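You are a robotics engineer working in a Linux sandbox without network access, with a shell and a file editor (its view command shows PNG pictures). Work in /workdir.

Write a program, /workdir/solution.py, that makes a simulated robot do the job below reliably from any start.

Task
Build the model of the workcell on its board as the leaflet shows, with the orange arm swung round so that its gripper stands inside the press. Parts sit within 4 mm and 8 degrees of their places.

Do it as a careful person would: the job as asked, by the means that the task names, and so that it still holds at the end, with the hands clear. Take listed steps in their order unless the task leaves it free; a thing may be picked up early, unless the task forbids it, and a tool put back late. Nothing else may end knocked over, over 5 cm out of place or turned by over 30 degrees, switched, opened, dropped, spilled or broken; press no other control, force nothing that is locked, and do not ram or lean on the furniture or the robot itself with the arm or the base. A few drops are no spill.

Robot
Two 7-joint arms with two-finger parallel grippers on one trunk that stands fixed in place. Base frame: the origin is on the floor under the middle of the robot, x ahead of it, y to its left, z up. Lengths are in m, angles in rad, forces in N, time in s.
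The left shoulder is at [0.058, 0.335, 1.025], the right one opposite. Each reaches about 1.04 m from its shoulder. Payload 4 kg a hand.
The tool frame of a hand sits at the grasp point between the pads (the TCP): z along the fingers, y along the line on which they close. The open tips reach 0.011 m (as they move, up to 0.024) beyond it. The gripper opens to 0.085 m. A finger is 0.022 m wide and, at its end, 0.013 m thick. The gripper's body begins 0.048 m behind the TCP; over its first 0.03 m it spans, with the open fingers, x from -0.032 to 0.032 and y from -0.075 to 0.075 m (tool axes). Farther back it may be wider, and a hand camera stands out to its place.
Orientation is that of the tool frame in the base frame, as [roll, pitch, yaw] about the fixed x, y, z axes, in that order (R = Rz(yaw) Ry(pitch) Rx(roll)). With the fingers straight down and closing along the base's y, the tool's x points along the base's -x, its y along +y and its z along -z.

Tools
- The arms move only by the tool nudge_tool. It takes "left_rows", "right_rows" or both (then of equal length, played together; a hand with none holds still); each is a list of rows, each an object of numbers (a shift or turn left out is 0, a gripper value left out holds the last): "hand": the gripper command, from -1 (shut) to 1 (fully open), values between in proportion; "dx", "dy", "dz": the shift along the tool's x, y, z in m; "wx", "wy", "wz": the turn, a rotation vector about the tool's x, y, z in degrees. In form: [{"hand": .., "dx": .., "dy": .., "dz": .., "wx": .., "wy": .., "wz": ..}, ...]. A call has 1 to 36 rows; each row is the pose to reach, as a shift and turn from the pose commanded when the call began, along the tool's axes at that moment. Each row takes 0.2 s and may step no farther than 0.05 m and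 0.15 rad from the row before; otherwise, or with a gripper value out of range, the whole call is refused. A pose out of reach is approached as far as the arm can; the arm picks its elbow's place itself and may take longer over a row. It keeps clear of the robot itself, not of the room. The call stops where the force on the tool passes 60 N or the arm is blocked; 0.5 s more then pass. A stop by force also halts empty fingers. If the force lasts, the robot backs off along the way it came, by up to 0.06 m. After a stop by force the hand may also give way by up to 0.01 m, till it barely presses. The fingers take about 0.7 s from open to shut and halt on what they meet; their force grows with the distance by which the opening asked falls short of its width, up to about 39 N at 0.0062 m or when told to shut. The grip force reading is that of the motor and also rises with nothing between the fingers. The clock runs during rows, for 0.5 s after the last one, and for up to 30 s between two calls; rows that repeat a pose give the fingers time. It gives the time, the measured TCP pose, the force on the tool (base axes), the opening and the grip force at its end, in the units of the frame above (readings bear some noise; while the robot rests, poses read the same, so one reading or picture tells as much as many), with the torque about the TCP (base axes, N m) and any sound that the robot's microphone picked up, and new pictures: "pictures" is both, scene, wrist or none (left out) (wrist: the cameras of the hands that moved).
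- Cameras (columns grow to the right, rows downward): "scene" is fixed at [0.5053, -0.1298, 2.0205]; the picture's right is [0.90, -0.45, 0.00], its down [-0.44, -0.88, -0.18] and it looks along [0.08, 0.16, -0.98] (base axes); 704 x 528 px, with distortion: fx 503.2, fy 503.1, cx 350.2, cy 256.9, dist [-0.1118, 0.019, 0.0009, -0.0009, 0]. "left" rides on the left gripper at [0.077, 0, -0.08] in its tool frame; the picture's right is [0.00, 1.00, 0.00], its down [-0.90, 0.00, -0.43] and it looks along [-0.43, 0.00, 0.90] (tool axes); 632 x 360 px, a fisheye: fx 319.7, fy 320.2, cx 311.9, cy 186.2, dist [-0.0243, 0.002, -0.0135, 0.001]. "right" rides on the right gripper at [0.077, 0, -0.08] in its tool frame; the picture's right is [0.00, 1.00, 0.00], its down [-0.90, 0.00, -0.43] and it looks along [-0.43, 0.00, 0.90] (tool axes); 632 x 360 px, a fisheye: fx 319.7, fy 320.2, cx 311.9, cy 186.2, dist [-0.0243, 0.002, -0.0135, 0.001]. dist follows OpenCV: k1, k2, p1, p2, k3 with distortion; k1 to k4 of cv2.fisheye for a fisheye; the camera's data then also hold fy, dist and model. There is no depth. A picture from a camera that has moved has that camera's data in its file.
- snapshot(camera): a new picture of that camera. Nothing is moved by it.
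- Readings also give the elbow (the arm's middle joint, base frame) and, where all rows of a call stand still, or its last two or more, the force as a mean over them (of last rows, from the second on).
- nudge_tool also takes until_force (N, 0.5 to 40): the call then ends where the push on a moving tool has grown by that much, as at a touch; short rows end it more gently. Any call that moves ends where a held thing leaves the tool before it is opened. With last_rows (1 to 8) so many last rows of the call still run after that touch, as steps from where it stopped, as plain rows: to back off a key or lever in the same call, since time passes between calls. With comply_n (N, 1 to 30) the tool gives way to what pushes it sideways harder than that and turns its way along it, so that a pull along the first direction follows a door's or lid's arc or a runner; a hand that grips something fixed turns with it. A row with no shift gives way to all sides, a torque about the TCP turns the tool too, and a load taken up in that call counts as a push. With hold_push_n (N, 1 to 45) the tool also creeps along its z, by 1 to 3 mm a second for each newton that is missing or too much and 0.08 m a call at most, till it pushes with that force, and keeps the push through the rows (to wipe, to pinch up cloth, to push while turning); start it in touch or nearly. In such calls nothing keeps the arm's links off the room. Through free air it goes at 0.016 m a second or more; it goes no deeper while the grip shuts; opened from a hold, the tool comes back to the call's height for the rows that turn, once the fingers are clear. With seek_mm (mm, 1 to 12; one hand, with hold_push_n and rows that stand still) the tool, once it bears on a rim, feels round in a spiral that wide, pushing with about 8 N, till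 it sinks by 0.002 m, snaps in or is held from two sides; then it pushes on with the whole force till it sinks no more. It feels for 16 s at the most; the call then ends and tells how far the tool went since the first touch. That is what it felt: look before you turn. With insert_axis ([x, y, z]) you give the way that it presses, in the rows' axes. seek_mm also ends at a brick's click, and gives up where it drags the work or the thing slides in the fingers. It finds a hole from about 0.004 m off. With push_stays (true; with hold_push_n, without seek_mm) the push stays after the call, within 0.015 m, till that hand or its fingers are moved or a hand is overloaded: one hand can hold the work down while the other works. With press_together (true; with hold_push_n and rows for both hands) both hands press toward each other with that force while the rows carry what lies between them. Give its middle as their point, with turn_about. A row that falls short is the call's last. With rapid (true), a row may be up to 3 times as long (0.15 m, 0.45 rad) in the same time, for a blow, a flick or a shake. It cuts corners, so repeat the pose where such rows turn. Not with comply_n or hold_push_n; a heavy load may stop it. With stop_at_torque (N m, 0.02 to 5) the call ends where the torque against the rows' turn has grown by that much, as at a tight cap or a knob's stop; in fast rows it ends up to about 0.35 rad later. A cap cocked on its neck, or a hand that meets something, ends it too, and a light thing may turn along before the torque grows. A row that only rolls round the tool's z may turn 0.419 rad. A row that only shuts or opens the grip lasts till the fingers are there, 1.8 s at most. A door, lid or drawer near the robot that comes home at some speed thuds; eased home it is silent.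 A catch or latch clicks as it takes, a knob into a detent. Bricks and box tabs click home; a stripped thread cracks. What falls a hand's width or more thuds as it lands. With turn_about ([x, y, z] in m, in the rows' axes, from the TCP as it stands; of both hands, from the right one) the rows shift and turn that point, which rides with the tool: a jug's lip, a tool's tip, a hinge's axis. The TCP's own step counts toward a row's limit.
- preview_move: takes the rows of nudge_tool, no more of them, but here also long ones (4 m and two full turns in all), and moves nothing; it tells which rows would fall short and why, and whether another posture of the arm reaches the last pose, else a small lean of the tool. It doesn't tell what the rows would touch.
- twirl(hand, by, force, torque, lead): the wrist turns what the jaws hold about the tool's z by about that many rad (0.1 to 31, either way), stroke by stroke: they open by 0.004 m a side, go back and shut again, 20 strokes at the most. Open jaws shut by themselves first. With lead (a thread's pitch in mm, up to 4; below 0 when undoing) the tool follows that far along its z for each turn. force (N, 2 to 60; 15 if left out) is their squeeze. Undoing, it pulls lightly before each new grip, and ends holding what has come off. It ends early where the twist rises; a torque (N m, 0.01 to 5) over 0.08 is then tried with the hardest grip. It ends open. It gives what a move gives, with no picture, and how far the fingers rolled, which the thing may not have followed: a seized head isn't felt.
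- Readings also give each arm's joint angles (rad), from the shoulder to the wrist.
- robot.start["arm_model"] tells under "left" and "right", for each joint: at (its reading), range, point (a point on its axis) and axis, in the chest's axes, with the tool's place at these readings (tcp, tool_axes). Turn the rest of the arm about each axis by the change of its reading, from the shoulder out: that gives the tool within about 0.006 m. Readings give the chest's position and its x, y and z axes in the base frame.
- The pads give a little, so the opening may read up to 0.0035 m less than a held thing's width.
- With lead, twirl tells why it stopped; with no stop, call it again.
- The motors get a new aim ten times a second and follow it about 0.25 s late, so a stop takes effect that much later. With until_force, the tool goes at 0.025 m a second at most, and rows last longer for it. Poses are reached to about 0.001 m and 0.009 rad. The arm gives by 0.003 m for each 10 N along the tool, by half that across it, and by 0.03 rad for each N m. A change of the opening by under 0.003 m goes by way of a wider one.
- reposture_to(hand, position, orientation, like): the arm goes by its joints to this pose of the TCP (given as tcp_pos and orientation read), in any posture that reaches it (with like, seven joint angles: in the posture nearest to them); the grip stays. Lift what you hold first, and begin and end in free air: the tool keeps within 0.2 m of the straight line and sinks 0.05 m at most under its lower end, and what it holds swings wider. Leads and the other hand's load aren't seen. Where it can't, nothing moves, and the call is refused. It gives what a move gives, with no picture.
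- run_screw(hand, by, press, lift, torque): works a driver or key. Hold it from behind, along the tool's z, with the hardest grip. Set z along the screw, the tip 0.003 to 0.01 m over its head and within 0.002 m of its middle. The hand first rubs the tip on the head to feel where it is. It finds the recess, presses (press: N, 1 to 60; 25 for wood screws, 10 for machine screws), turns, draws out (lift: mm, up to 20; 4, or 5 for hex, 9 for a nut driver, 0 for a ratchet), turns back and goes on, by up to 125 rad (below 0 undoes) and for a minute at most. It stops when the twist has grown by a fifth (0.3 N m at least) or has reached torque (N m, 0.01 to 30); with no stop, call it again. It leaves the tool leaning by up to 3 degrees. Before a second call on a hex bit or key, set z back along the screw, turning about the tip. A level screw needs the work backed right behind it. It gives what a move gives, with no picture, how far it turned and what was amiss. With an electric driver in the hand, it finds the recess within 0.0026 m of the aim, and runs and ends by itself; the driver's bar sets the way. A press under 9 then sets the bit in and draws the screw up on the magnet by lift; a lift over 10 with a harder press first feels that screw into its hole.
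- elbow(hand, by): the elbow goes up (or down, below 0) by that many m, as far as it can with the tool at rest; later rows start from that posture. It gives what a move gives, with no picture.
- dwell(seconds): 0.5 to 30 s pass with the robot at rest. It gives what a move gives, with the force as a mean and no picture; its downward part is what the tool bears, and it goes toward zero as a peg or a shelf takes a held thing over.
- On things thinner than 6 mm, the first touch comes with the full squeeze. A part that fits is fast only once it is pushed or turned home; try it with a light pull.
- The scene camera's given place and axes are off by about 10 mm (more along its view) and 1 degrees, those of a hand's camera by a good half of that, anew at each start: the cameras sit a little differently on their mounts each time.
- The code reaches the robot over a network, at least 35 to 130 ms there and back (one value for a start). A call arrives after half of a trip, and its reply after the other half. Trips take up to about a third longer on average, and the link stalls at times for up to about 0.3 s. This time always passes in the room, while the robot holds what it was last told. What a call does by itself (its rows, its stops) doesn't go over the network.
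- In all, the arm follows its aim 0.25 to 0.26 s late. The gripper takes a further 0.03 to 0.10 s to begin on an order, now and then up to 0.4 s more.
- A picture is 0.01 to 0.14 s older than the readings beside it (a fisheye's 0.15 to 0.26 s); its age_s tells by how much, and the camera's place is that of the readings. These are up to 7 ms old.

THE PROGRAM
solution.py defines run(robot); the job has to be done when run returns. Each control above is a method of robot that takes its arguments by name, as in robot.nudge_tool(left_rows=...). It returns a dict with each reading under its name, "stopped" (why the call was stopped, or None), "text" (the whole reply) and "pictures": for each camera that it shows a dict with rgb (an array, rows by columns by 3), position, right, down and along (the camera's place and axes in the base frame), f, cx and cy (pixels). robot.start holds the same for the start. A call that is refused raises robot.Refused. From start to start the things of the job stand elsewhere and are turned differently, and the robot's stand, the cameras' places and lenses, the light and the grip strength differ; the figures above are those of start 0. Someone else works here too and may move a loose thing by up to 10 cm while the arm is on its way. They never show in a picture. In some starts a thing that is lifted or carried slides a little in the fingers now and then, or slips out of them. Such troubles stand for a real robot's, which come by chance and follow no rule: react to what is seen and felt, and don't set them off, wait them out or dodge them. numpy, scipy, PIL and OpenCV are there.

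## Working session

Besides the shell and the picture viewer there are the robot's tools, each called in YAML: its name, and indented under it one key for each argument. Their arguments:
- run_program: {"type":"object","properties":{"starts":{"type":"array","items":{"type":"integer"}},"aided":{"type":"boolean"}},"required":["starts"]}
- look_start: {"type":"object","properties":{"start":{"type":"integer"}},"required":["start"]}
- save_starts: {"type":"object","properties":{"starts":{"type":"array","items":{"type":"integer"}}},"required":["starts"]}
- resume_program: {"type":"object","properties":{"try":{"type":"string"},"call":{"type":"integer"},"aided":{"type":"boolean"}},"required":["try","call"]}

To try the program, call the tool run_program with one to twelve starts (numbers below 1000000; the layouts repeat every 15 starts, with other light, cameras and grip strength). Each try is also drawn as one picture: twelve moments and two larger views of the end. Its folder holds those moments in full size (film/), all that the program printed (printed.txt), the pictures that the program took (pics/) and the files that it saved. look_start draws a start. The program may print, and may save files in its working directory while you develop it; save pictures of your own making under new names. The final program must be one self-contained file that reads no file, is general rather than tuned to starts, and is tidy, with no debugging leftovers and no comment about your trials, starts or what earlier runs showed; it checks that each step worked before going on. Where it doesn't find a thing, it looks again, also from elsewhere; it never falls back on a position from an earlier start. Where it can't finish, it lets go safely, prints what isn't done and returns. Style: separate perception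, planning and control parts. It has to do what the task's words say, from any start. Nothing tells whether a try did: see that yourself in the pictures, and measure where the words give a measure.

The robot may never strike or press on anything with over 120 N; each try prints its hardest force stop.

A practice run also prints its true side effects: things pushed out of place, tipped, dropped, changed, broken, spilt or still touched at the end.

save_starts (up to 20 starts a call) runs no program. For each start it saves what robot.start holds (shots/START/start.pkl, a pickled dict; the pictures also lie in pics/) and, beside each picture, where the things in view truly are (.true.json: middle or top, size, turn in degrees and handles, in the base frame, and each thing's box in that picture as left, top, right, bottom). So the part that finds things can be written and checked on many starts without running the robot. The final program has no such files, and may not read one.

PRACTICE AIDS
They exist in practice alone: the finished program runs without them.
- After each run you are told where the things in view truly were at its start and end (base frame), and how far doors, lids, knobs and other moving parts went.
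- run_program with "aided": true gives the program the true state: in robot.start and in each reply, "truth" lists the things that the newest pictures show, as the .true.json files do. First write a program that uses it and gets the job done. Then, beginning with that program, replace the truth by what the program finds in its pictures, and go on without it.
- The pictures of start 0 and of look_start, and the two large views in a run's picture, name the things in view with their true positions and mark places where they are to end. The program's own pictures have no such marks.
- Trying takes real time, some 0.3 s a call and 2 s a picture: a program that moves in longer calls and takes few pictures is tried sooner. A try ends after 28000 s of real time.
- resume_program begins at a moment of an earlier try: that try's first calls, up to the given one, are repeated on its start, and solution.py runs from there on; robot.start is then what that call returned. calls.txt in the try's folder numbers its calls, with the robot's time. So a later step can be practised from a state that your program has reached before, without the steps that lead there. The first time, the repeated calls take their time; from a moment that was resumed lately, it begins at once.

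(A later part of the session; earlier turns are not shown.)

```bash
cd /workdir && ls -la . src dev && cat src/00_head.py src/10_shapes.py
```

```text
.:
total 76
drwxr-xr-x  9 agent agent  4096 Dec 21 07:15 .
drwxr-xr-x 22 root  root   4096 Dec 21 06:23 ..
drwxr-xr-x  2 agent agent  4096 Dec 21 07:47 dev
drwxr-xr-x  2 agent agent  4096 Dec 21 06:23 pics
drwxr-xr-x 18 agent agent  4096 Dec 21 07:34 runs
drwxr-xr-x 17 agent agent  4096 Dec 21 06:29 shots
-rw-r--r--  1 agent agent 36667 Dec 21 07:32 solution.py
drwxr-xr-x  2 agent agent  4096 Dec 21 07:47 src
drwxr-xr-x  3 agent agent  4096 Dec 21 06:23 start0
drwxr-xr-x  2 agent agent  4096 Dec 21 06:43 v

dev:
total 128
drwxr-xr-x 2 agent agent 4096 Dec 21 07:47 .
drwxr-xr-x 9 agent agent 4096 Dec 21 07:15 ..
-rw-r--r-- 1 agent agent 2972 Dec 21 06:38 base.py
-rwxr-xr-x 1 agent agent  142 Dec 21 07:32 build.sh
-rw-r--r-- 1 agent agent  395 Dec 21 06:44 c1.py
-rw-r--r-- 1 agent agent 3477 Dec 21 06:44 c2.py
-rw-r--r-- 1 agent agent 2244 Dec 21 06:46 c3.py
-rw-r--r-- 1 agent agent 3356 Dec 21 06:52 c4.pkl
-rw-r--r-- 1 agent agent 2961 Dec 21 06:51 c4.py
-rw-r--r-- 1 agent agent 2006 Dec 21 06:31 cam.py
-rw-r--r-- 1 agent agent 7828 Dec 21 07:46 dims.py
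-rw-r--r-- 1 agent agent 2485 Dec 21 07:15 lib.py
-rw-r--r-- 1 agent agent  869 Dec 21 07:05 m1.py
-rw-r--r-- 1 agent agent 1709 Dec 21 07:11 m2.py
-rw-r--r-- 1 agent agent 1548 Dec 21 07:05 meas.py
-rw-r--r-- 1 agent agent  433 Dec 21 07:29 s1.py
-rw-r--r-- 1 agent agent  977 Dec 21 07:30 s2.py
-rw-r--r-- 1 agent agent 1021 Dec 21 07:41 s3.py
-rw-r--r-- 1 agent agent 1471 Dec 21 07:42 s4.py
-rw-r--r-- 1 agent agent  264 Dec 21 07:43 s5.py
-rw-r--r-- 1 agent agent  990 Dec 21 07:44 s6.py
-rw-r--r-- 1 agent agent 1125 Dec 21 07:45 s7.py
-rw-r--r-- 1 agent agent  703 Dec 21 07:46 s8.py
-rw-r--r-- 1 agent agent 2133 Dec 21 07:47 s9.py
-rw-r--r-- 1 agent agent  518 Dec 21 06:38 sheet.py
-rw-r--r-- 1 agent agent 1591 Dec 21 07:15 t1.py
-rw-r--r-- 1 agent agent  596 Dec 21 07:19 t2.py
-rw-r--r-- 1 agent agent 4667 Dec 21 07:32 x_a.py
-rw-r--r-- 1 agent agent 2337 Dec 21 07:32 x_base.py
-rw-r--r-- 1 agent agent 3066 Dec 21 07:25 x_survey.py

src:
total 44
drwxr-xr-x 2 agent agent  4096 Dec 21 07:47 .
drwxr-xr-x 9 agent agent  4096 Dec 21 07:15 ..
-rw-r--r-- 1 agent agent  2976 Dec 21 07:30 00_head.py
-rw-r--r-- 1 agent agent 11271 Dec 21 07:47 10_shapes.py
-rw-r--r-- 1 agent agent  9299 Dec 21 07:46 20_see.py
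-rw-r--r-- 1 agent agent  7096 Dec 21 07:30 25_search.py
"""Builds the workcell model on its layout board, step by step as the leaflet shows.

The file has four parts: the shapes of the things, perception, planning and control.
Poses are 4 x 4 matrices in the base frame, in metres; shapes are written down in millimetres.
"""
import itertools

import cv2
import numpy as np
from scipy.ndimage import maximum_filter
from scipy.optimize import least_squares
from scipy.spatial import ConvexHull
from scipy.spatial.transform import Rotation

MM = 0.001
UP = np.array([0.0, 0.0, 1.0])
BENCH = np.array([[0.45, -0.55, 0.68], [1.08, 0.72, 0.82]])  # the space before the robot that is searched


def frame(position=(0, 0, 0), yaw=0.0, rotation=None):
    """A pose from a position, a turn about z in degrees and a rotation that precedes that turn."""
    pose = np.eye(4)
    c, s = np.cos(np.radians(yaw)), np.sin(np.radians(yaw))
    pose[:2, :2] = [[c, -s], [s, c]]
    if rotation is not None:
        pose[:3, :3] = pose[:3, :3] @ rotation
    pose[:3, 3] = position
    return pose


def spin(vector):
    return Rotation.from_rotvec(vector).as_matrix()


def turn_of(rotation):
    return Rotation.from_matrix(rotation[:3, :3]).as_rotvec()


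def inverse(pose):
    return frame(-pose[:3, 3] @ pose[:3, :3], rotation=pose[:3, :3].T)


def apply(pose, points):
    return np.asarray(points, float) @ pose[:3, :3].T + pose[:3, 3]


def shifted(pose, shift):
    return frame(pose[:3, 3] + shift, rotation=pose[:3, :3])


def moved(pose, step, pivot):
    """The pose after a shift step[:3] and a turn step[3:] about the pivot."""
    rotation = spin(step[3:])
    return frame(pivot + step[:3] + rotation @ (pose[:3, 3] - pivot), rotation=rotation @ pose[:3, :3])


def step_between(start, end):
    """Shift of the origin and rotation vector that lead from one pose to the other."""
    return np.r_[end[:3, 3] - start[:3, 3], turn_of(end[:3, :3] @ start[:3, :3].T)]


def yaw_of(pose):
    return np.degrees(np.arctan2(pose[1, 0] - pose[0, 1], pose[0, 0] + pose[1, 1]))


def tilt_of(pose):
    return np.degrees(np.arccos(np.clip(pose[2, 2], -1, 1)))


def wrap(degrees):
    return (degrees + 180) % 360 - 180


def unit(vectors):
    return vectors / np.maximum(np.linalg.norm(vectors, axis=-1, keepdims=True), 1e-12)


def attitude(heading, lean=0.0, toward=None):
    """The tool's rotation: fingers down and the camera's side at a heading, then the fingers leaned toward another."""
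    toward = np.radians(heading if toward is None else toward)
    swing = spin(np.radians(lean) * np.array([np.sin(toward), -np.cos(toward), 0]))
    return swing @ frame(yaw=heading)[:3, :3] @ np.diag([1.0, -1, -1])


def swing_and_heading(pose):
    """Undoes attitude: the lean as a rotation vector, and the heading in degrees."""
    axis = np.cross(-UP, pose[:3, 2])
    swing = unit(axis) * np.arctan2(np.linalg.norm(axis), -pose[2, 2])
    side = spin(-swing) @ pose[:3, 0]
    return swing, np.degrees(np.arctan2(side[1], side[0]))


# ======================================================================================
# Shapes
# ======================================================================================

(NOTHING, WOOD, BOARD, POCKET, BLACK, SLATE, GREY, STEEL, WHITE, CREAM, ORANGE, BLUE, YELLOW,
 BARS) = range(14)


class Solid:
    """A convex body of one material, given by its corners in mm."""

    def __init__(self, corners, material, smooth=False, crisp=True):
        self.corners = np.asarray(corners, float) * MM
        self.material, self.smooth, self.crisp = material, smooth, crisp
        hull = ConvexHull(self.corners)
        planes, face = np.unique(hull.equations.round(6) + 0.0, axis=0, return_inverse=True)
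        self.normals, self.offsets = planes[:, :3], -planes[:, 3]
        self.triangles = self.corners[hull.simplices]
        self.triangle_normals = hull.equations[:, :3]
        face = face.ravel()
        self.edges = [self.corners[np.delete(hull.simplices[i], k)]
                      for i, others in enumerate(hull.neighbors) for k, j in enumerate(others)
                      if i < j and self.normals[face[i]] @ self.normals[face[j]] < 0.9999]

    def depth(self, points):
        """Roughly how far the points lie outside; below zero inside."""
        return (points @ self.normals.T - self.offsets).max(1)

    def crossing(self, origin, rays):
        """Where the rays go in and out, and by which faces."""
        along = rays @ self.normals.T
        reach = (self.offsets - self.normals @ origin) / np.where(np.abs(along) < 1e-12, 1e-12, along)
        enter, leave = np.where(along <= -1e-12, reach, -np.inf), np.where(along > -1e-12, reach, np.inf)
        first, last, rows = enter.argmax(1), leave.argmin(1), np.arange(len(rays))
        return enter[rows, first], leave[rows, last], first, last


def box(xs, ys, zs, material, **how):
    """A box; a single number stands for a span that is centred on zero."""
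    spans = [(-span / 2, span / 2) if np.isscalar(span) else span for span in (xs, ys, zs)]
    return Solid(list(itertools.product(*spans)), material, **how)


def block(x, y, size_x, size_y, zs, material, **how):
    return box((x - size_x / 2, x + size_x / 2), (y - size_y / 2, y + size_y / 2), zs, material, **how)


def disc(a, b, radius):
    count = 24 if radius > 6 else 12
    angles = (np.arange(count) + 0.5) * 2 * np.pi / count
    radius = radius * 2 / (1 + np.cos(np.pi / count))
    return np.c_[a + radius * np.cos(angles), b + radius * np.sin(angles)]


def post(x, y, radius, zs, material, **how):
    return Solid([(a, b, z) for a, b in disc(x, y, radius) for z in zs], material, smooth=True, **how)


def slab(profile, width, material, **how):
    """An outline in the x-z plane, drawn out along y."""
    return Solid([(x, y, z) for x, z in profile for y in (-width / 2, width / 2)], material, **how)


def both(*values):
    """The values with every choice of signs."""
    return list(itertools.product(*[(-value, value) for value in values]))


class Shape:
    """A union of solids, less some hollows."""

    def __init__(self, solids, hollows=(), spacing=1.5):
        self.solids, self.hollows = solids, hollows
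        self.corners = np.vstack([solid.corners for solid in solids])
        self.low, self.high = self.corners.min(0), self.corners.max(0)
        self.middle = (self.low + self.high) / 2
        self.radius = np.linalg.norm(self.corners - self.middle, axis=1).max()
        if spacing:
            self._sample_edges(spacing * MM)
            self._sample_faces(max(3 * MM, 1.5 * spacing * MM))

    def depth(self, points):
        depth = np.min([solid.depth(points) for solid in self.solids], axis=0)
        return np.max([depth] + [-hollow.depth(points) for hollow in self.hollows], axis=0)

    def _sample_edges(self, spacing):
        points, tangents = [], []
        for solid in [*self.solids, *self.hollows]:
            for start, end in solid.edges if solid.crisp else ():
                count = max(1, int(np.linalg.norm(end - start) / spacing))
                points.append(start + (end - start) * ((np.arange(count) + 0.5) / count)[:, None])
                tangents.append(np.tile(unit(end - start), (count, 1)))
        points, tangents = np.vstack(points), np.vstack(tangents)
        keep = np.abs(self.depth(points)) < 0.1 * MM
        keep &= np.min([solid.depth(points) for solid in self.solids], axis=0) > -0.1 * MM
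        self.edge_points, self.edge_tangents = points[keep], tangents[keep]

    def _sample_faces(self, spacing):
        random = np.random.default_rng(0)
        found = []
        for solid, sign in [(solid, 1) for solid in self.solids] + [(hollow, -1) for hollow in self.hollows]:
            sides = solid.triangles[:, 1:] - solid.triangles[:, :1]
            areas = np.linalg.norm(np.cross(sides[:, 0], sides[:, 1]), axis=1) / 2
            which = random.choice(len(areas), int(4 * areas.sum() / spacing ** 2) + 4, p=areas / areas.sum())
            points = np.einsum("ij,ijk->ik", random.dirichlet(np.ones(3), len(which)), solid.triangles[which])
            found.append(np.c_[points, sign * solid.triangle_normals[which], np.full(len(which), solid.material)])
        found = np.vstack(found)
        outside = self.depth(found[:, :3] + found[:, 3:6] * 0.2 * MM) > 0
        found = found[outside & (self.depth(found[:, :3] - found[:, 3:6] * 0.2 * MM) < 0)]
        found = found[np.unique(np.floor(found[:, :3] / spacing + 0.37), axis=0, return_index=True)[1]]
        self.face_points, self.face_normals, self.face_materials = found[:, :3], found[:, 3:6], found[:, 6].astype(int)

    def cast(self, pose, origin, rays):
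        """For unit rays from one origin: distance, normal, material and smoothness of the first hit."""
        origin, rays = apply(inverse(pose), origin), rays @ pose[:3, :3]
        distance, normal = np.full(len(rays), np.inf), np.zeros((len(rays), 3))
        material, smooth = np.zeros(len(rays), int), np.zeros(len(rays), bool)
        offset = self.middle - origin
        near = np.flatnonzero(offset @ offset - (rays @ offset) ** 2 < self.radius ** 2)
        hollows = [hollow.crossing(origin, rays[near]) for hollow in self.hollows]
        for solid in self.solids if len(near) else ():
            enter, leave, face, _ = solid.crossing(origin, rays[near])
            facing, stuff = solid.normals[face], np.full(len(near), solid.material)
            for hollow, (start, end, _, wall) in zip(self.hollows, hollows):
                through = (start <= enter + 1e-6) & (enter < end)
                enter = np.where(through, end, enter)
                facing[through], stuff[through] = -hollow.normals[wall[through]], hollow.material
            hit = (enter > 0) & (enter < leave - 1e-6) & (enter < distance[near])
            rows = near[hit]
            distance[rows], normal[rows], material[rows], smooth[rows] = enter[hit], facing[hit], stuff[hit], solid.smooth
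        return distance, normal @ pose[:3, :3].T, material, smooth


# The board's frame lies in its top face. Each part's frame lies in its underside, on the axis
# of the foot or socket by which it is fitted, and is parallel to the board's in the finished model.
BOARD_THICKNESS, POCKET_DEPTH, POCKET_PLAY, PAINT = 14, 8, 1.7, (-0.5, 0.02)
POCKETS = {"conveyor": (158, 0, 42, 180), "vat": (-128, 62, 50, 60), "press": (-128, -45, 54, 76),
           "left fence": (-35, 95, 90, 14), "right fence": (70, 95, 90, 14), "pedestal": (35, -45, 44, 44)}

SHAPES = {
    "board": Shape(
        [box(400, 230, (-BOARD_THICKNESS, 0), BOARD), box((-55, 95), (-109.7, -94.8), PAINT, WHITE),
         block(121, -8, 2, 162, PAINT, YELLOW)] + [block(18.5, y, 207, 2, PAINT, YELLOW) for y in (-89, 73)],
        [block(x, y, a + POCKET_PLAY, b + POCKET_PLAY, (-POCKET_DEPTH, 0), POCKET)
         for x, y, a, b in POCKETS.values()], spacing=3),
    "conveyor": Shape(
        [box(42, 180, (0, 3), BLACK), box(41.6, 180, (41, 49), STEEL), box(37.4, 181, (46, 49.6), BLUE)]
        + [block(x, y, 5.8, 6, (3, 41), STEEL) for x in (-17.9, 17.9) for y in (-79, 0, 79)]
        + [block(x, y, 13, 14, (49.6, 53.3), WHITE) for x, y in both(9, 38.4) + both(9, 58.4)], spacing=2),
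    "vat": Shape([slab([(x, z) for x in (-24.9, 24.9) for z in (0, 88)] + [(-10, 98), (10, 98)], 59.6, GREY)],
                 spacing=2),
    "press": Shape(
        [box(53.8, 75.9, (0, 22.5), BLACK), box(49.6, 71.7, (22.5, 55), CREAM), box(43.2, 47, (55, 70.5), STEEL)]
        + [post(x, y, 4, (55, 112), STEEL) for x, y in both(20, 31)]
        + [post(x, y, 2.5, (112, 121), STEEL) for x, y in both(20, 31)], spacing=2),
    "fence": Shape(
        [box(89.6, 14, (0, 16), BLACK), box(80, 4, (94.5, 98), BLACK), box(80, 4, (56, 60.5), BLACK),
         box(80, 4, (16, 28.5), BLACK), box(80, 1.5, (28.5, 94.5), BARS, crisp=False)]
        + [block(x, 0, 5, 5, (16, 99.6), YELLOW) for x in (-42.5, 42.5)]),
    "pedestal": Shape([box(43.8, 43.8, (0, 21), SLATE), post(0, 0, 4.9, (21, 42.5), STEEL)]),
    "arm": Shape(
        [post(0, 0, 18.9, (0, 21.8), ORANGE), slab(disc(3.2, 31.5, 9.7), 25.8, ORANGE, smooth=True),
         slab(disc(3.2, 31.5, 5.6), 29.2, SLATE, smooth=True),
         slab([(-8, 21.8), (12.3, 21.8), (12.3, 33.9), (-6.4, 57.6), (-23.5, 57.6), (-23.5, 52)], 17.5, ORANGE),
         block(-15, 0, 7.3, 7.3, (57.6, 74.7), STEEL)], spacing=1.2),
    "forearm": Shape(
        [box(21.4, 19.3, (0, 16.5), ORANGE), box((10.7, 23.5), 13.1, (1.6, 14.4), SLATE),
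         slab([(-10.7, 0), (-10.7, 14.8), (-68, 12.2), (-68, 0)], 14.3, ORANGE),
         slab(disc(-72.5, 8, 7.5), 17.6, ORANGE, smooth=True), box((-102, -72.5), 13.4, (0, 4.2), ORANGE),
         block(-93, 0, 7.1, 7.1, (4.2, 16.8), STEEL)],
        [box(8.8, 8.8, (0, 16.5), ORANGE)], spacing=1.2),
    "gripper": Shape(
        [box(17.5, 17.5, (0, 12.5), STEEL), box((-33, -8.75), 11.5, (0, 8.4), STEEL),
         box((-77, -33), 35.3, (0, 9), STEEL)]
        + [post(x, y, 2.9, (9, 9.4), BLUE) for x, side in ((-68.7, 6), (-45.5, 13)) for y in (-side, side)],
        [box(9.8, 9.8, (0, 12.5), STEEL)], spacing=1.2),
    "crown": Shape([box(53.8, 79.9, (0, 19.6), CREAM)], [box(25.6, 53.4, (12.6, 19.6), CREAM)]),
    "cabinet": Shape([box(23.6, 51.5, (0, 39.5), GREY)]),
}


def fingertip(gap):
    """How far the fingertips reach beyond the TCP at an opening."""
    return 0.011 + 0.0545 * (np.sqrt(1 - ((gap / 2 - 0.0044) / 0.0572) ** 2) - 0.746)


def hand_boxes(gap):
    """The hand in its tool frame as rows of lowest and highest corners; fingers first."""
    half, tip = gap / 2 / MM, fingertip(gap) / MM
    paired = [(-11.5, half, tip - 40, 11.5, half + 13.5, tip),
              (-16, half + 1, tip - 60, 16, half + 35, tip - 38),
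              (-20, max(half - 4, 0), -70, 20, half + 22, tip - 52),
              (-9, 60, -92, 9, 78, -33)]
    single = [(-32, -38, -100, 32, 38, -48), (-20, -75, -95, 20, 75, -70), (-42, -42, -350, 42, 42, -95),
              (35, -22, -122, 100, 22, -80), (35, -48, -172, 92, 48, -138), (-60, -22, -124, -30, 22, -80)]
    rows = [row for x0, y0, z0, x1, y1, z1 in paired
            for row in ((x0, y0, z0, x1, y1, z1), (x0, -y1, z0, x1, -y0, z1))]
    return np.array(rows + single).reshape(-1, 2, 3) * MM
```

```bash
cd /workdir && cat src/20_see.py src/25_search.py
```

```text
# ======================================================================================
# Perception
# ======================================================================================

BEVEL = 0.9 * MM


class View:
    """One picture of a hand's fisheye camera, with the camera's pose and that of the tool."""

    def __init__(self, picture, tool, gap, pose):
        self.rgb = np.asarray(picture["rgb"])
        self.focal = np.array([picture["f"], picture.get("fy", picture["f"])])
        self.centre = np.array([picture["cx"], picture["cy"]])
        self.bend = np.asarray(picture["dist"], float)
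        self.tool, self.gap, self.pose = tool, gap, pose
        self.smooth = cv2.GaussianBlur(self.rgb.astype(np.float32), (0, 0), 0.6)
        self.soft = cv2.GaussianBlur(self.smooth, (0, 0), 0.8)
        self.free = self._unblocked()

    def project(self, points, pose=None):
        local = apply(inverse(self.pose if pose is None else pose), points)
        side = np.hypot(local[..., 0], local[..., 1]) + 1e-12
        angle = np.minimum(np.arctan2(side, local[..., 2]), 1.3)
        square = angle ** 2
        k1, k2, k3, k4 = self.bend[:4]
        scale = angle * (1 + square * (k1 + square * (k2 + square * (k3 + square * k4)))) / side
        return local[..., :2] * scale[..., None] * self.focal + self.centre

    def _unblocked(self):
        """The pixels that show the room: neither the fingers nor the dark corners."""
        height, width = self.rgb.shape[:2]
        free = np.zeros((height, width), np.uint8)
        cv2.circle(free, tuple(int(c) for c in self.centre), int(self.focal[0] * 0.98), 1, -1)
        free[:4], free[-4:], free[:, :4], free[:, -4:] = 0, 0, 0, 0
        self.field = free.astype(bool)
        for low, high in hand_boxes(self.gap)[:8]:
            corners = np.array(list(itertools.product(*[np.linspace(a, b, 4) for a, b in zip(low, high)])))
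            outline = cv2.convexHull(self.project(apply(self.tool, corners)).round().astype(np.int32))
            cv2.fillConvexPoly(free, outline, 0)
            cv2.polylines(free, [outline], True, 0, 5)
        return free.astype(bool)

    @staticmethod
    def lookup(image, pixels):
        columns = np.clip(pixels[..., 0] + 0.5, 0, image.shape[1] - 1).astype(int)
        return image[np.clip(pixels[..., 1] + 0.5, 0, image.shape[0] - 1).astype(int), columns]

    def hidden(self, points, others):
        """Which points lie behind the fingers or other things, or outside the picture."""
        hidden = ~self.lookup(self.free, self.project(points))
        rays = points - self.pose[:3, 3]
        for shape, pose in others:
            hidden |= shape.cast(pose, self.pose[:3, 3], unit(rays))[0] < np.linalg.norm(rays, axis=1) - MM
        return hidden


class Outline:
    """The edges of a shape that a view should show, as points with the direction across them."""

    def __init__(self, view, shape, pose, others=(), lone=True):
        self.view, eye = view, view.pose[:3, 3]
        points = apply(pose, shape.edge_points)
        keep = np.flatnonzero(view.lookup(view.free, view.project(points)))
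        points, tangents = points[keep], shape.edge_tangents[keep] @ pose[:3, :3].T
        reach, rays = np.linalg.norm(points - eye, axis=1), unit(points - eye)
        across = np.cross(rays, tangents)
        good = np.linalg.norm(across, axis=1) > 0.3
        across = unit(across)
        probes = unit(rays + across * (np.array([-2.4, -0.4, 0.4, 2.4]) / view.focal[0])[:, None, None])
        distance, normal, material, smooth = [
            values.reshape(4, len(keep), *values.shape[1:]) for values in shape.cast(pose, eye, probes.reshape(-1, 3))]
        distance = np.minimum(distance, 9.0)

        def differ(a, b):
            bent = (normal[a] * normal[b]).sum(1) < np.where(smooth[a] & smooth[b], 0.3, 0.9)
            spot = probes[b] * distance[b, :, None] - probes[a] * distance[a, :, None]
            apart = np.abs((spot * normal[a]).sum(1)) > 3 * MM
            return (material[a] != material[b]) | ((material[a] != NOTHING) & (bent | apart))

        good &= differ(1, 2) & (np.abs(np.minimum(distance[1], distance[2]) - reach) < 1.5 * MM)
        if lone:
            good &= ~differ(0, 1) & ~differ(2, 3)
        for side in (-4, 4):
            aside = points[good] + across[good] * (side * reach[good] / view.focal[0])[:, None]
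            good[good] = ~view.hidden(aside, others)
        # Edges are rounded and lit from above, so the line between a top and a side shows a little down the side.
        crease = (np.abs(distance[1:3] - reach) < 3 * MM).all(0) & (((normal[2] - normal[1]) * across).sum(1) > 0.2)
        upper = np.where(normal[1][:, 2:] > normal[2][:, 2:], normal[1], normal[2])
        points = points - BEVEL * upper * (crease * np.abs(normal[1][:, 2] - normal[2][:, 2]))[:, None]
        self.local, self.trust = shape.edge_points[keep[good]], np.where(crease, 0.5, 1.0)[good]
        blue = np.select([material == BOARD, material == WHITE, np.isin(material, (YELLOW, POCKET))], [0, 1, -1], 0)
        self.rise = ((blue[2] - blue[1]) * (material[1:3] == BOARD).any(0))[good]
        self.pixels = view.project(points[good])
        along = unit(view.project(points[good] + tangents[good] * 0.1 * MM) - self.pixels)
        self.across = np.c_[-along[:, 1], along[:, 0]]
        forward = view.project(points[good] + across[good] * 0.1 * MM) - self.pixels
        self.across *= np.sign((forward * self.across).sum(1))[:, None]
        self.points = points[good]

    def match(self, reach):
        """How far across each point the picture has its edge (pixels), and a weight for that."""
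        steps = np.arange(-reach - 1, reach + 1.01, 0.5)
        if not len(self.points):
            return np.zeros(0), np.zeros(0)
        along = self.across[:, ::-1] * [1, -1]
        line = self.pixels[:, None] + self.across[:, None] * steps[:, None]
        profile = 0
        for side in (-1, 0, 1):
            spots = (line + side * along[:, None]).astype(np.float32)
            profile = profile + cv2.remap(self.view.smooth, spots[..., 0], spots[..., 1], cv2.INTER_CUBIC) / 3
        slope = profile[:, 2:] - profile[:, :-2]
        strength = np.sqrt((slope ** 2).mean(2)) * (slope[..., 2] * self.rise[:, None] >= 0)
        before, here, after = strength[:, :-2], strength[:, 1:-1], strength[:, 2:]
        merit = np.where((here >= before) & (here > after), here, 0) * np.exp(-0.5 * (steps[2:-2] / reach) ** 2)
        rows, best = np.arange(len(merit)), merit.argmax(1)
        before, here, after = before[rows, best], here[rows, best], after[rows, best]
        offset = steps[2:-2][best] + 0.25 * (after - before) / np.maximum(2 * here - before - after, 1e-6)
        weight = np.clip((here - 2.5) / 8, 0, 1) * (merit[rows, best] > 0) * self.trust
        return np.where(weight > 0, offset, 0), weight

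    def motion(self, pivot):
        """Pixels across the edges for each unit of shift, and of turn about the pivot."""
        shift = np.stack([((self.view.project(self.points + 1e-5 * axis) - self.pixels) * self.across).sum(1)
                          for axis in np.eye(3)], axis=1) / 1e-5
        return np.c_[shift, np.cross(self.points - pivot, shift)]


def solve(rows, offsets, weights, stiffness, pull, scale):
    """Robust least squares with a prior. Gives the step and its information matrix."""
    step = np.zeros(rows.shape[1])
    for width in (3, 2, 1.4, 1, 1, 1):
        trust = weights / (1 + ((offsets - rows @ step) / (scale * width)) ** 2) ** 2 / (2 * scale) ** 2
        information = rows.T @ (rows * trust[:, None]) + stiffness
        step = np.linalg.solve(information, rows.T @ (offsets * trust) + stiffness @ pull)
    return step, information


def slack(shift, turn, axes=np.eye(3)):
    """The stiffness of a prior with these spreads (mm, degrees) along and about the given axes."""
    stiffness = np.zeros((6, 6))
    stiffness[:3, :3] = axes @ np.diag(1 / (np.ones(3) * shift * MM) ** 2) @ axes.T
    stiffness[3:, 3:] = axes @ np.diag(1 / np.radians(np.ones(3) * turn) ** 2) @ axes.T
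    return stiffness


class Fit:
    """A fitted pose, the share of its edges that were found in place, their number and the pose's spread."""

    def __init__(self, pose, support, count, information):
        self.pose, self.support, self.count = pose, support, count
        self.spread = np.sqrt(np.diag(np.linalg.inv(information)))


def fit_pose(views, shape, pose, stiffness, others=(), reaches=(5, 3, 2, 2), expected=None):
    """Moves a shape till its edges lie on those in the pictures."""
    expected = pose if expected is None else expected
    for reach in reaches:
        outlines = [Outline(view, shape, pose, others) for view in views]
        offsets, weights = np.hstack([outline.match(reach) for outline in outlines])
        rows = np.vstack([outline.motion(pose[:3, 3]) for outline in outlines])
        scale = reach / 4 + 0.3 * (len(views) > 1)
        step, information = solve(rows, offsets, weights, stiffness, step_between(pose, expected), scale)
        pose = moved(pose, step, pose[:3, 3])
    found = (np.abs(offsets - rows @ step) < 0.3 + scale) & (weights > 0.1)
    return Fit(pose, found.sum() / max(len(found), 1), len(found), information)




class Stencil:
    """A shape as it looks from straight above: its edges, and spots on its top faces."""

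    def __init__(self, shape, rest, ceiling=0.13):
        self.rest = rest
        eye = apply(rest, shape.middle) + 5 * UP

        def tops(points):
            rays = unit(points - eye)
            distance, _, material, _ = shape.cast(rest, eye, rays)
            return eye[2] + rays[:, 2] * np.minimum(distance, 9.0), material

        points = apply(rest, shape.edge_points)
        across = np.cross(UP, shape.edge_tangents @ rest[:3, :3].T)
        level = np.linalg.norm(across, axis=1) > 0.5
        points, across = points[level], unit(across[level])
        (left, one), (right, other) = tops(points + across * MM), tops(points - across * MM)
        keep = (np.abs(np.maximum(left, right) - points[:, 2]) < 2 * MM) & (points[:, 2] < ceiling)
        keep &= (np.abs(left - right) > 3 * MM) | (one != other)
        keep = self._some(np.flatnonzero(keep), 70)
        self.edges, self.bearings = points[keep], np.arctan2(across[keep, 1], across[keep, 0])
        points = apply(rest, shape.face_points)
        keep = points[:, 2] < ceiling
        for aside in np.array([(1, 0, 0), (-1, 0, 0), (0, 1, 0), (0, -1, 0)]) * 1.2 * MM:
            height, material = tops(points + aside)
            keep &= (np.abs(height - points[:, 2]) < 2.5 * MM) & (material == shape.face_materials)
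        keep = self._some(np.flatnonzero(keep), 40)
        self.spots, self.materials = points[keep], shape.face_materials[keep]
        self.radius = np.linalg.norm(self.edges[:, :2], axis=1).max()

    @staticmethod
    def _some(rows, count):
        return np.random.default_rng(0).permutation(rows)[:count]


class Relief:
    """What some views show on level planes over a patch of the table, for sliding stencils across."""

    STOREY = 4 * MM

    def __init__(self, views, low, high, margin, cell=2 * MM):
        self.views, self.cell, self.border = views, cell, int(margin / cell) + 2
        xs, ys = [a + cell * np.arange(-self.border, int((b - a) / cell) + 1 + self.border) for a, b in zip(low, high)]
        self.grid = np.dstack(np.meshgrid(xs, ys, indexing="ij"))
        self.size = np.array(self.grid.shape[:2]) - 2 * self.border
        self.sights, self.layers = {}, {}

    def _sights(self, storey):
        if storey not in self.sights:
            points = np.dstack([self.grid, np.full(self.grid.shape[:2], storey * self.STOREY)])
            self.sights[storey] = []
            for view in self.views:
                pixels = view.project(points).astype(np.float32)
                self.sights[storey].append((view, pixels, view.lookup(view.free, pixels)))
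        return self.sights[storey]

    def layer(self, height, material=None):
        """The mean over the views of how much a plane looks like a material, or else of its edges' directions."""
        key = (round(height / self.STOREY), material)
        if key not in self.layers:
            total, count = 0, 0
            for view, pixels, seen in self._sights(key[0]):
                if material is None:
                    flat = cv2.remap(view.soft, pixels, None, cv2.INTER_LINEAR)
                    dx, dy = [cv2.Sobel(flat, cv2.CV_32F, *order, scale=0.25) for order in ((0, 1), (1, 0))]
                    xx, yy, xy = [(a * b).mean(2) for a, b in ((dx, dx), (dy, dy), (dx, dy))]
                    value = np.stack([xx - yy, 2 * xy]) / (xx + yy + 12 ** 2)
                else:
                    value = cv2.remap(view.likeness(material), pixels, None, cv2.INTER_LINEAR)[None]
                total, count = total + value * seen, count + seen
            mean = (total / np.maximum(count, min(1.5, len(self.views)))).astype(np.float32)
            self.layers[key] = [cv2.GaussianBlur(plane, (0, 0), 0.8) for plane in mean]
        return self.layers[key]

    def _scores(self, stencil, pose, colour):
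        terms = []
        for point, bearing in zip(apply(pose, stencil.edges), 2 * (stencil.bearings + np.radians(yaw_of(pose)))):
            terms += [(point, plane, share / len(stencil.edges))
                      for plane, share in zip(self.layer(point[2]), (np.cos(bearing), np.sin(bearing)))]
        for point, material in zip(apply(pose, stencil.spots), stencil.materials if colour else ()):
            terms.append((point, self.layer(point[2], material)[0], colour / len(stencil.spots)))
        scores = np.zeros(self.size, np.float32)
        for point, plane, weight in terms:
            i, j = np.round(point[:2] / self.cell).astype(int) + self.border
            cv2.scaleAdd(plane[i:i + self.size[0], j:j + self.size[1]], float(weight), scores, scores)
        return scores

    def search(self, stencil, heights, yaws, count=1, colour=0.0):
        """The best few places for a stencil that stands at one of the heights, as (score, pose)."""
        poses = [frame((0, 0, height), yaw) for height in heights for yaw in yaws]
        scores = np.array([self._scores(stencil, pose, colour) for pose in poses])
        best = scores.max(0)
        peaks = np.argwhere(best == maximum_filter(best, 7))
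        peaks = peaks[np.argsort(-best[tuple(peaks.T)])[:count]]
        return [(best[i, j], shifted(poses[scores[:, i, j].argmax()], [*self.grid[i + self.border, j + self.border], 0])
                 @ stencil.rest) for i, j in peaks]


def find_board(view, guess=None):
    """The board's pose as one view has it, near a guess or anywhere on the bench; None if it is not there."""
    stencil = Stencil(SHAPES["board"], np.eye(4))
    if guess is None:
        relief = Relief([view], *BENCH[:, :2], stencil.radius, 5 * MM)
        guess = relief.search(stencil, np.arange(*BENCH[:, 2], 0.016), np.arange(0, 360, 3))[0][1]
    relief = Relief([view], guess[:2, 3] - 0.04, guess[:2, 3] + 0.04, stencil.radius, 3 * MM)
    pose = relief.search(stencil, guess[2, 3] + np.arange(-3, 4) * 0.008, yaw_of(guess) + np.arange(-3, 4))[0][1]
    fit = fit_pose([view], SHAPES["board"], pose, slack(10, 2), reaches=(8, 6, 4, 3, 2, 2))
    return fit if fit.support > 0.6 and fit.count > 120 else None


def calibrate(sightings, mounts):
    """The board's pose and the cameras' places on the hands that agree best with (side, view, fit) sightings."""
    sides, first = list(mounts), sightings[0][2].pose

    def unpack(x):
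        return (frame(first[:3, 3] + x[:3], yaw_of(first) + np.degrees(x[3])),
                {side: mounts[side] @ frame(part[:3], rotation=spin(part[3:]))
                 for side, part in zip(sides, x[4:].reshape(-1, 6))})

    def errors(x):
        board, found = unpack(x)
        rows = [x[4:] / np.tile([8, 8, 8, 15, 15, 15], len(sides)) / MM]
        for side, view, fit in sightings:
            step = step_between(view.tool @ found[side] @ inverse(view.pose) @ fit.pose, board)
            rows.append(step / np.hypot(np.array([0.7, 0.7, 0.6, 2, 2, 1.7]) * MM, 3 * fit.spread))
        return np.concatenate(rows)

    return unpack(least_squares(errors, np.zeros(4 + 6 * len(sides)), loss="soft_l1", f_scale=2, x_scale=MM).x)
```

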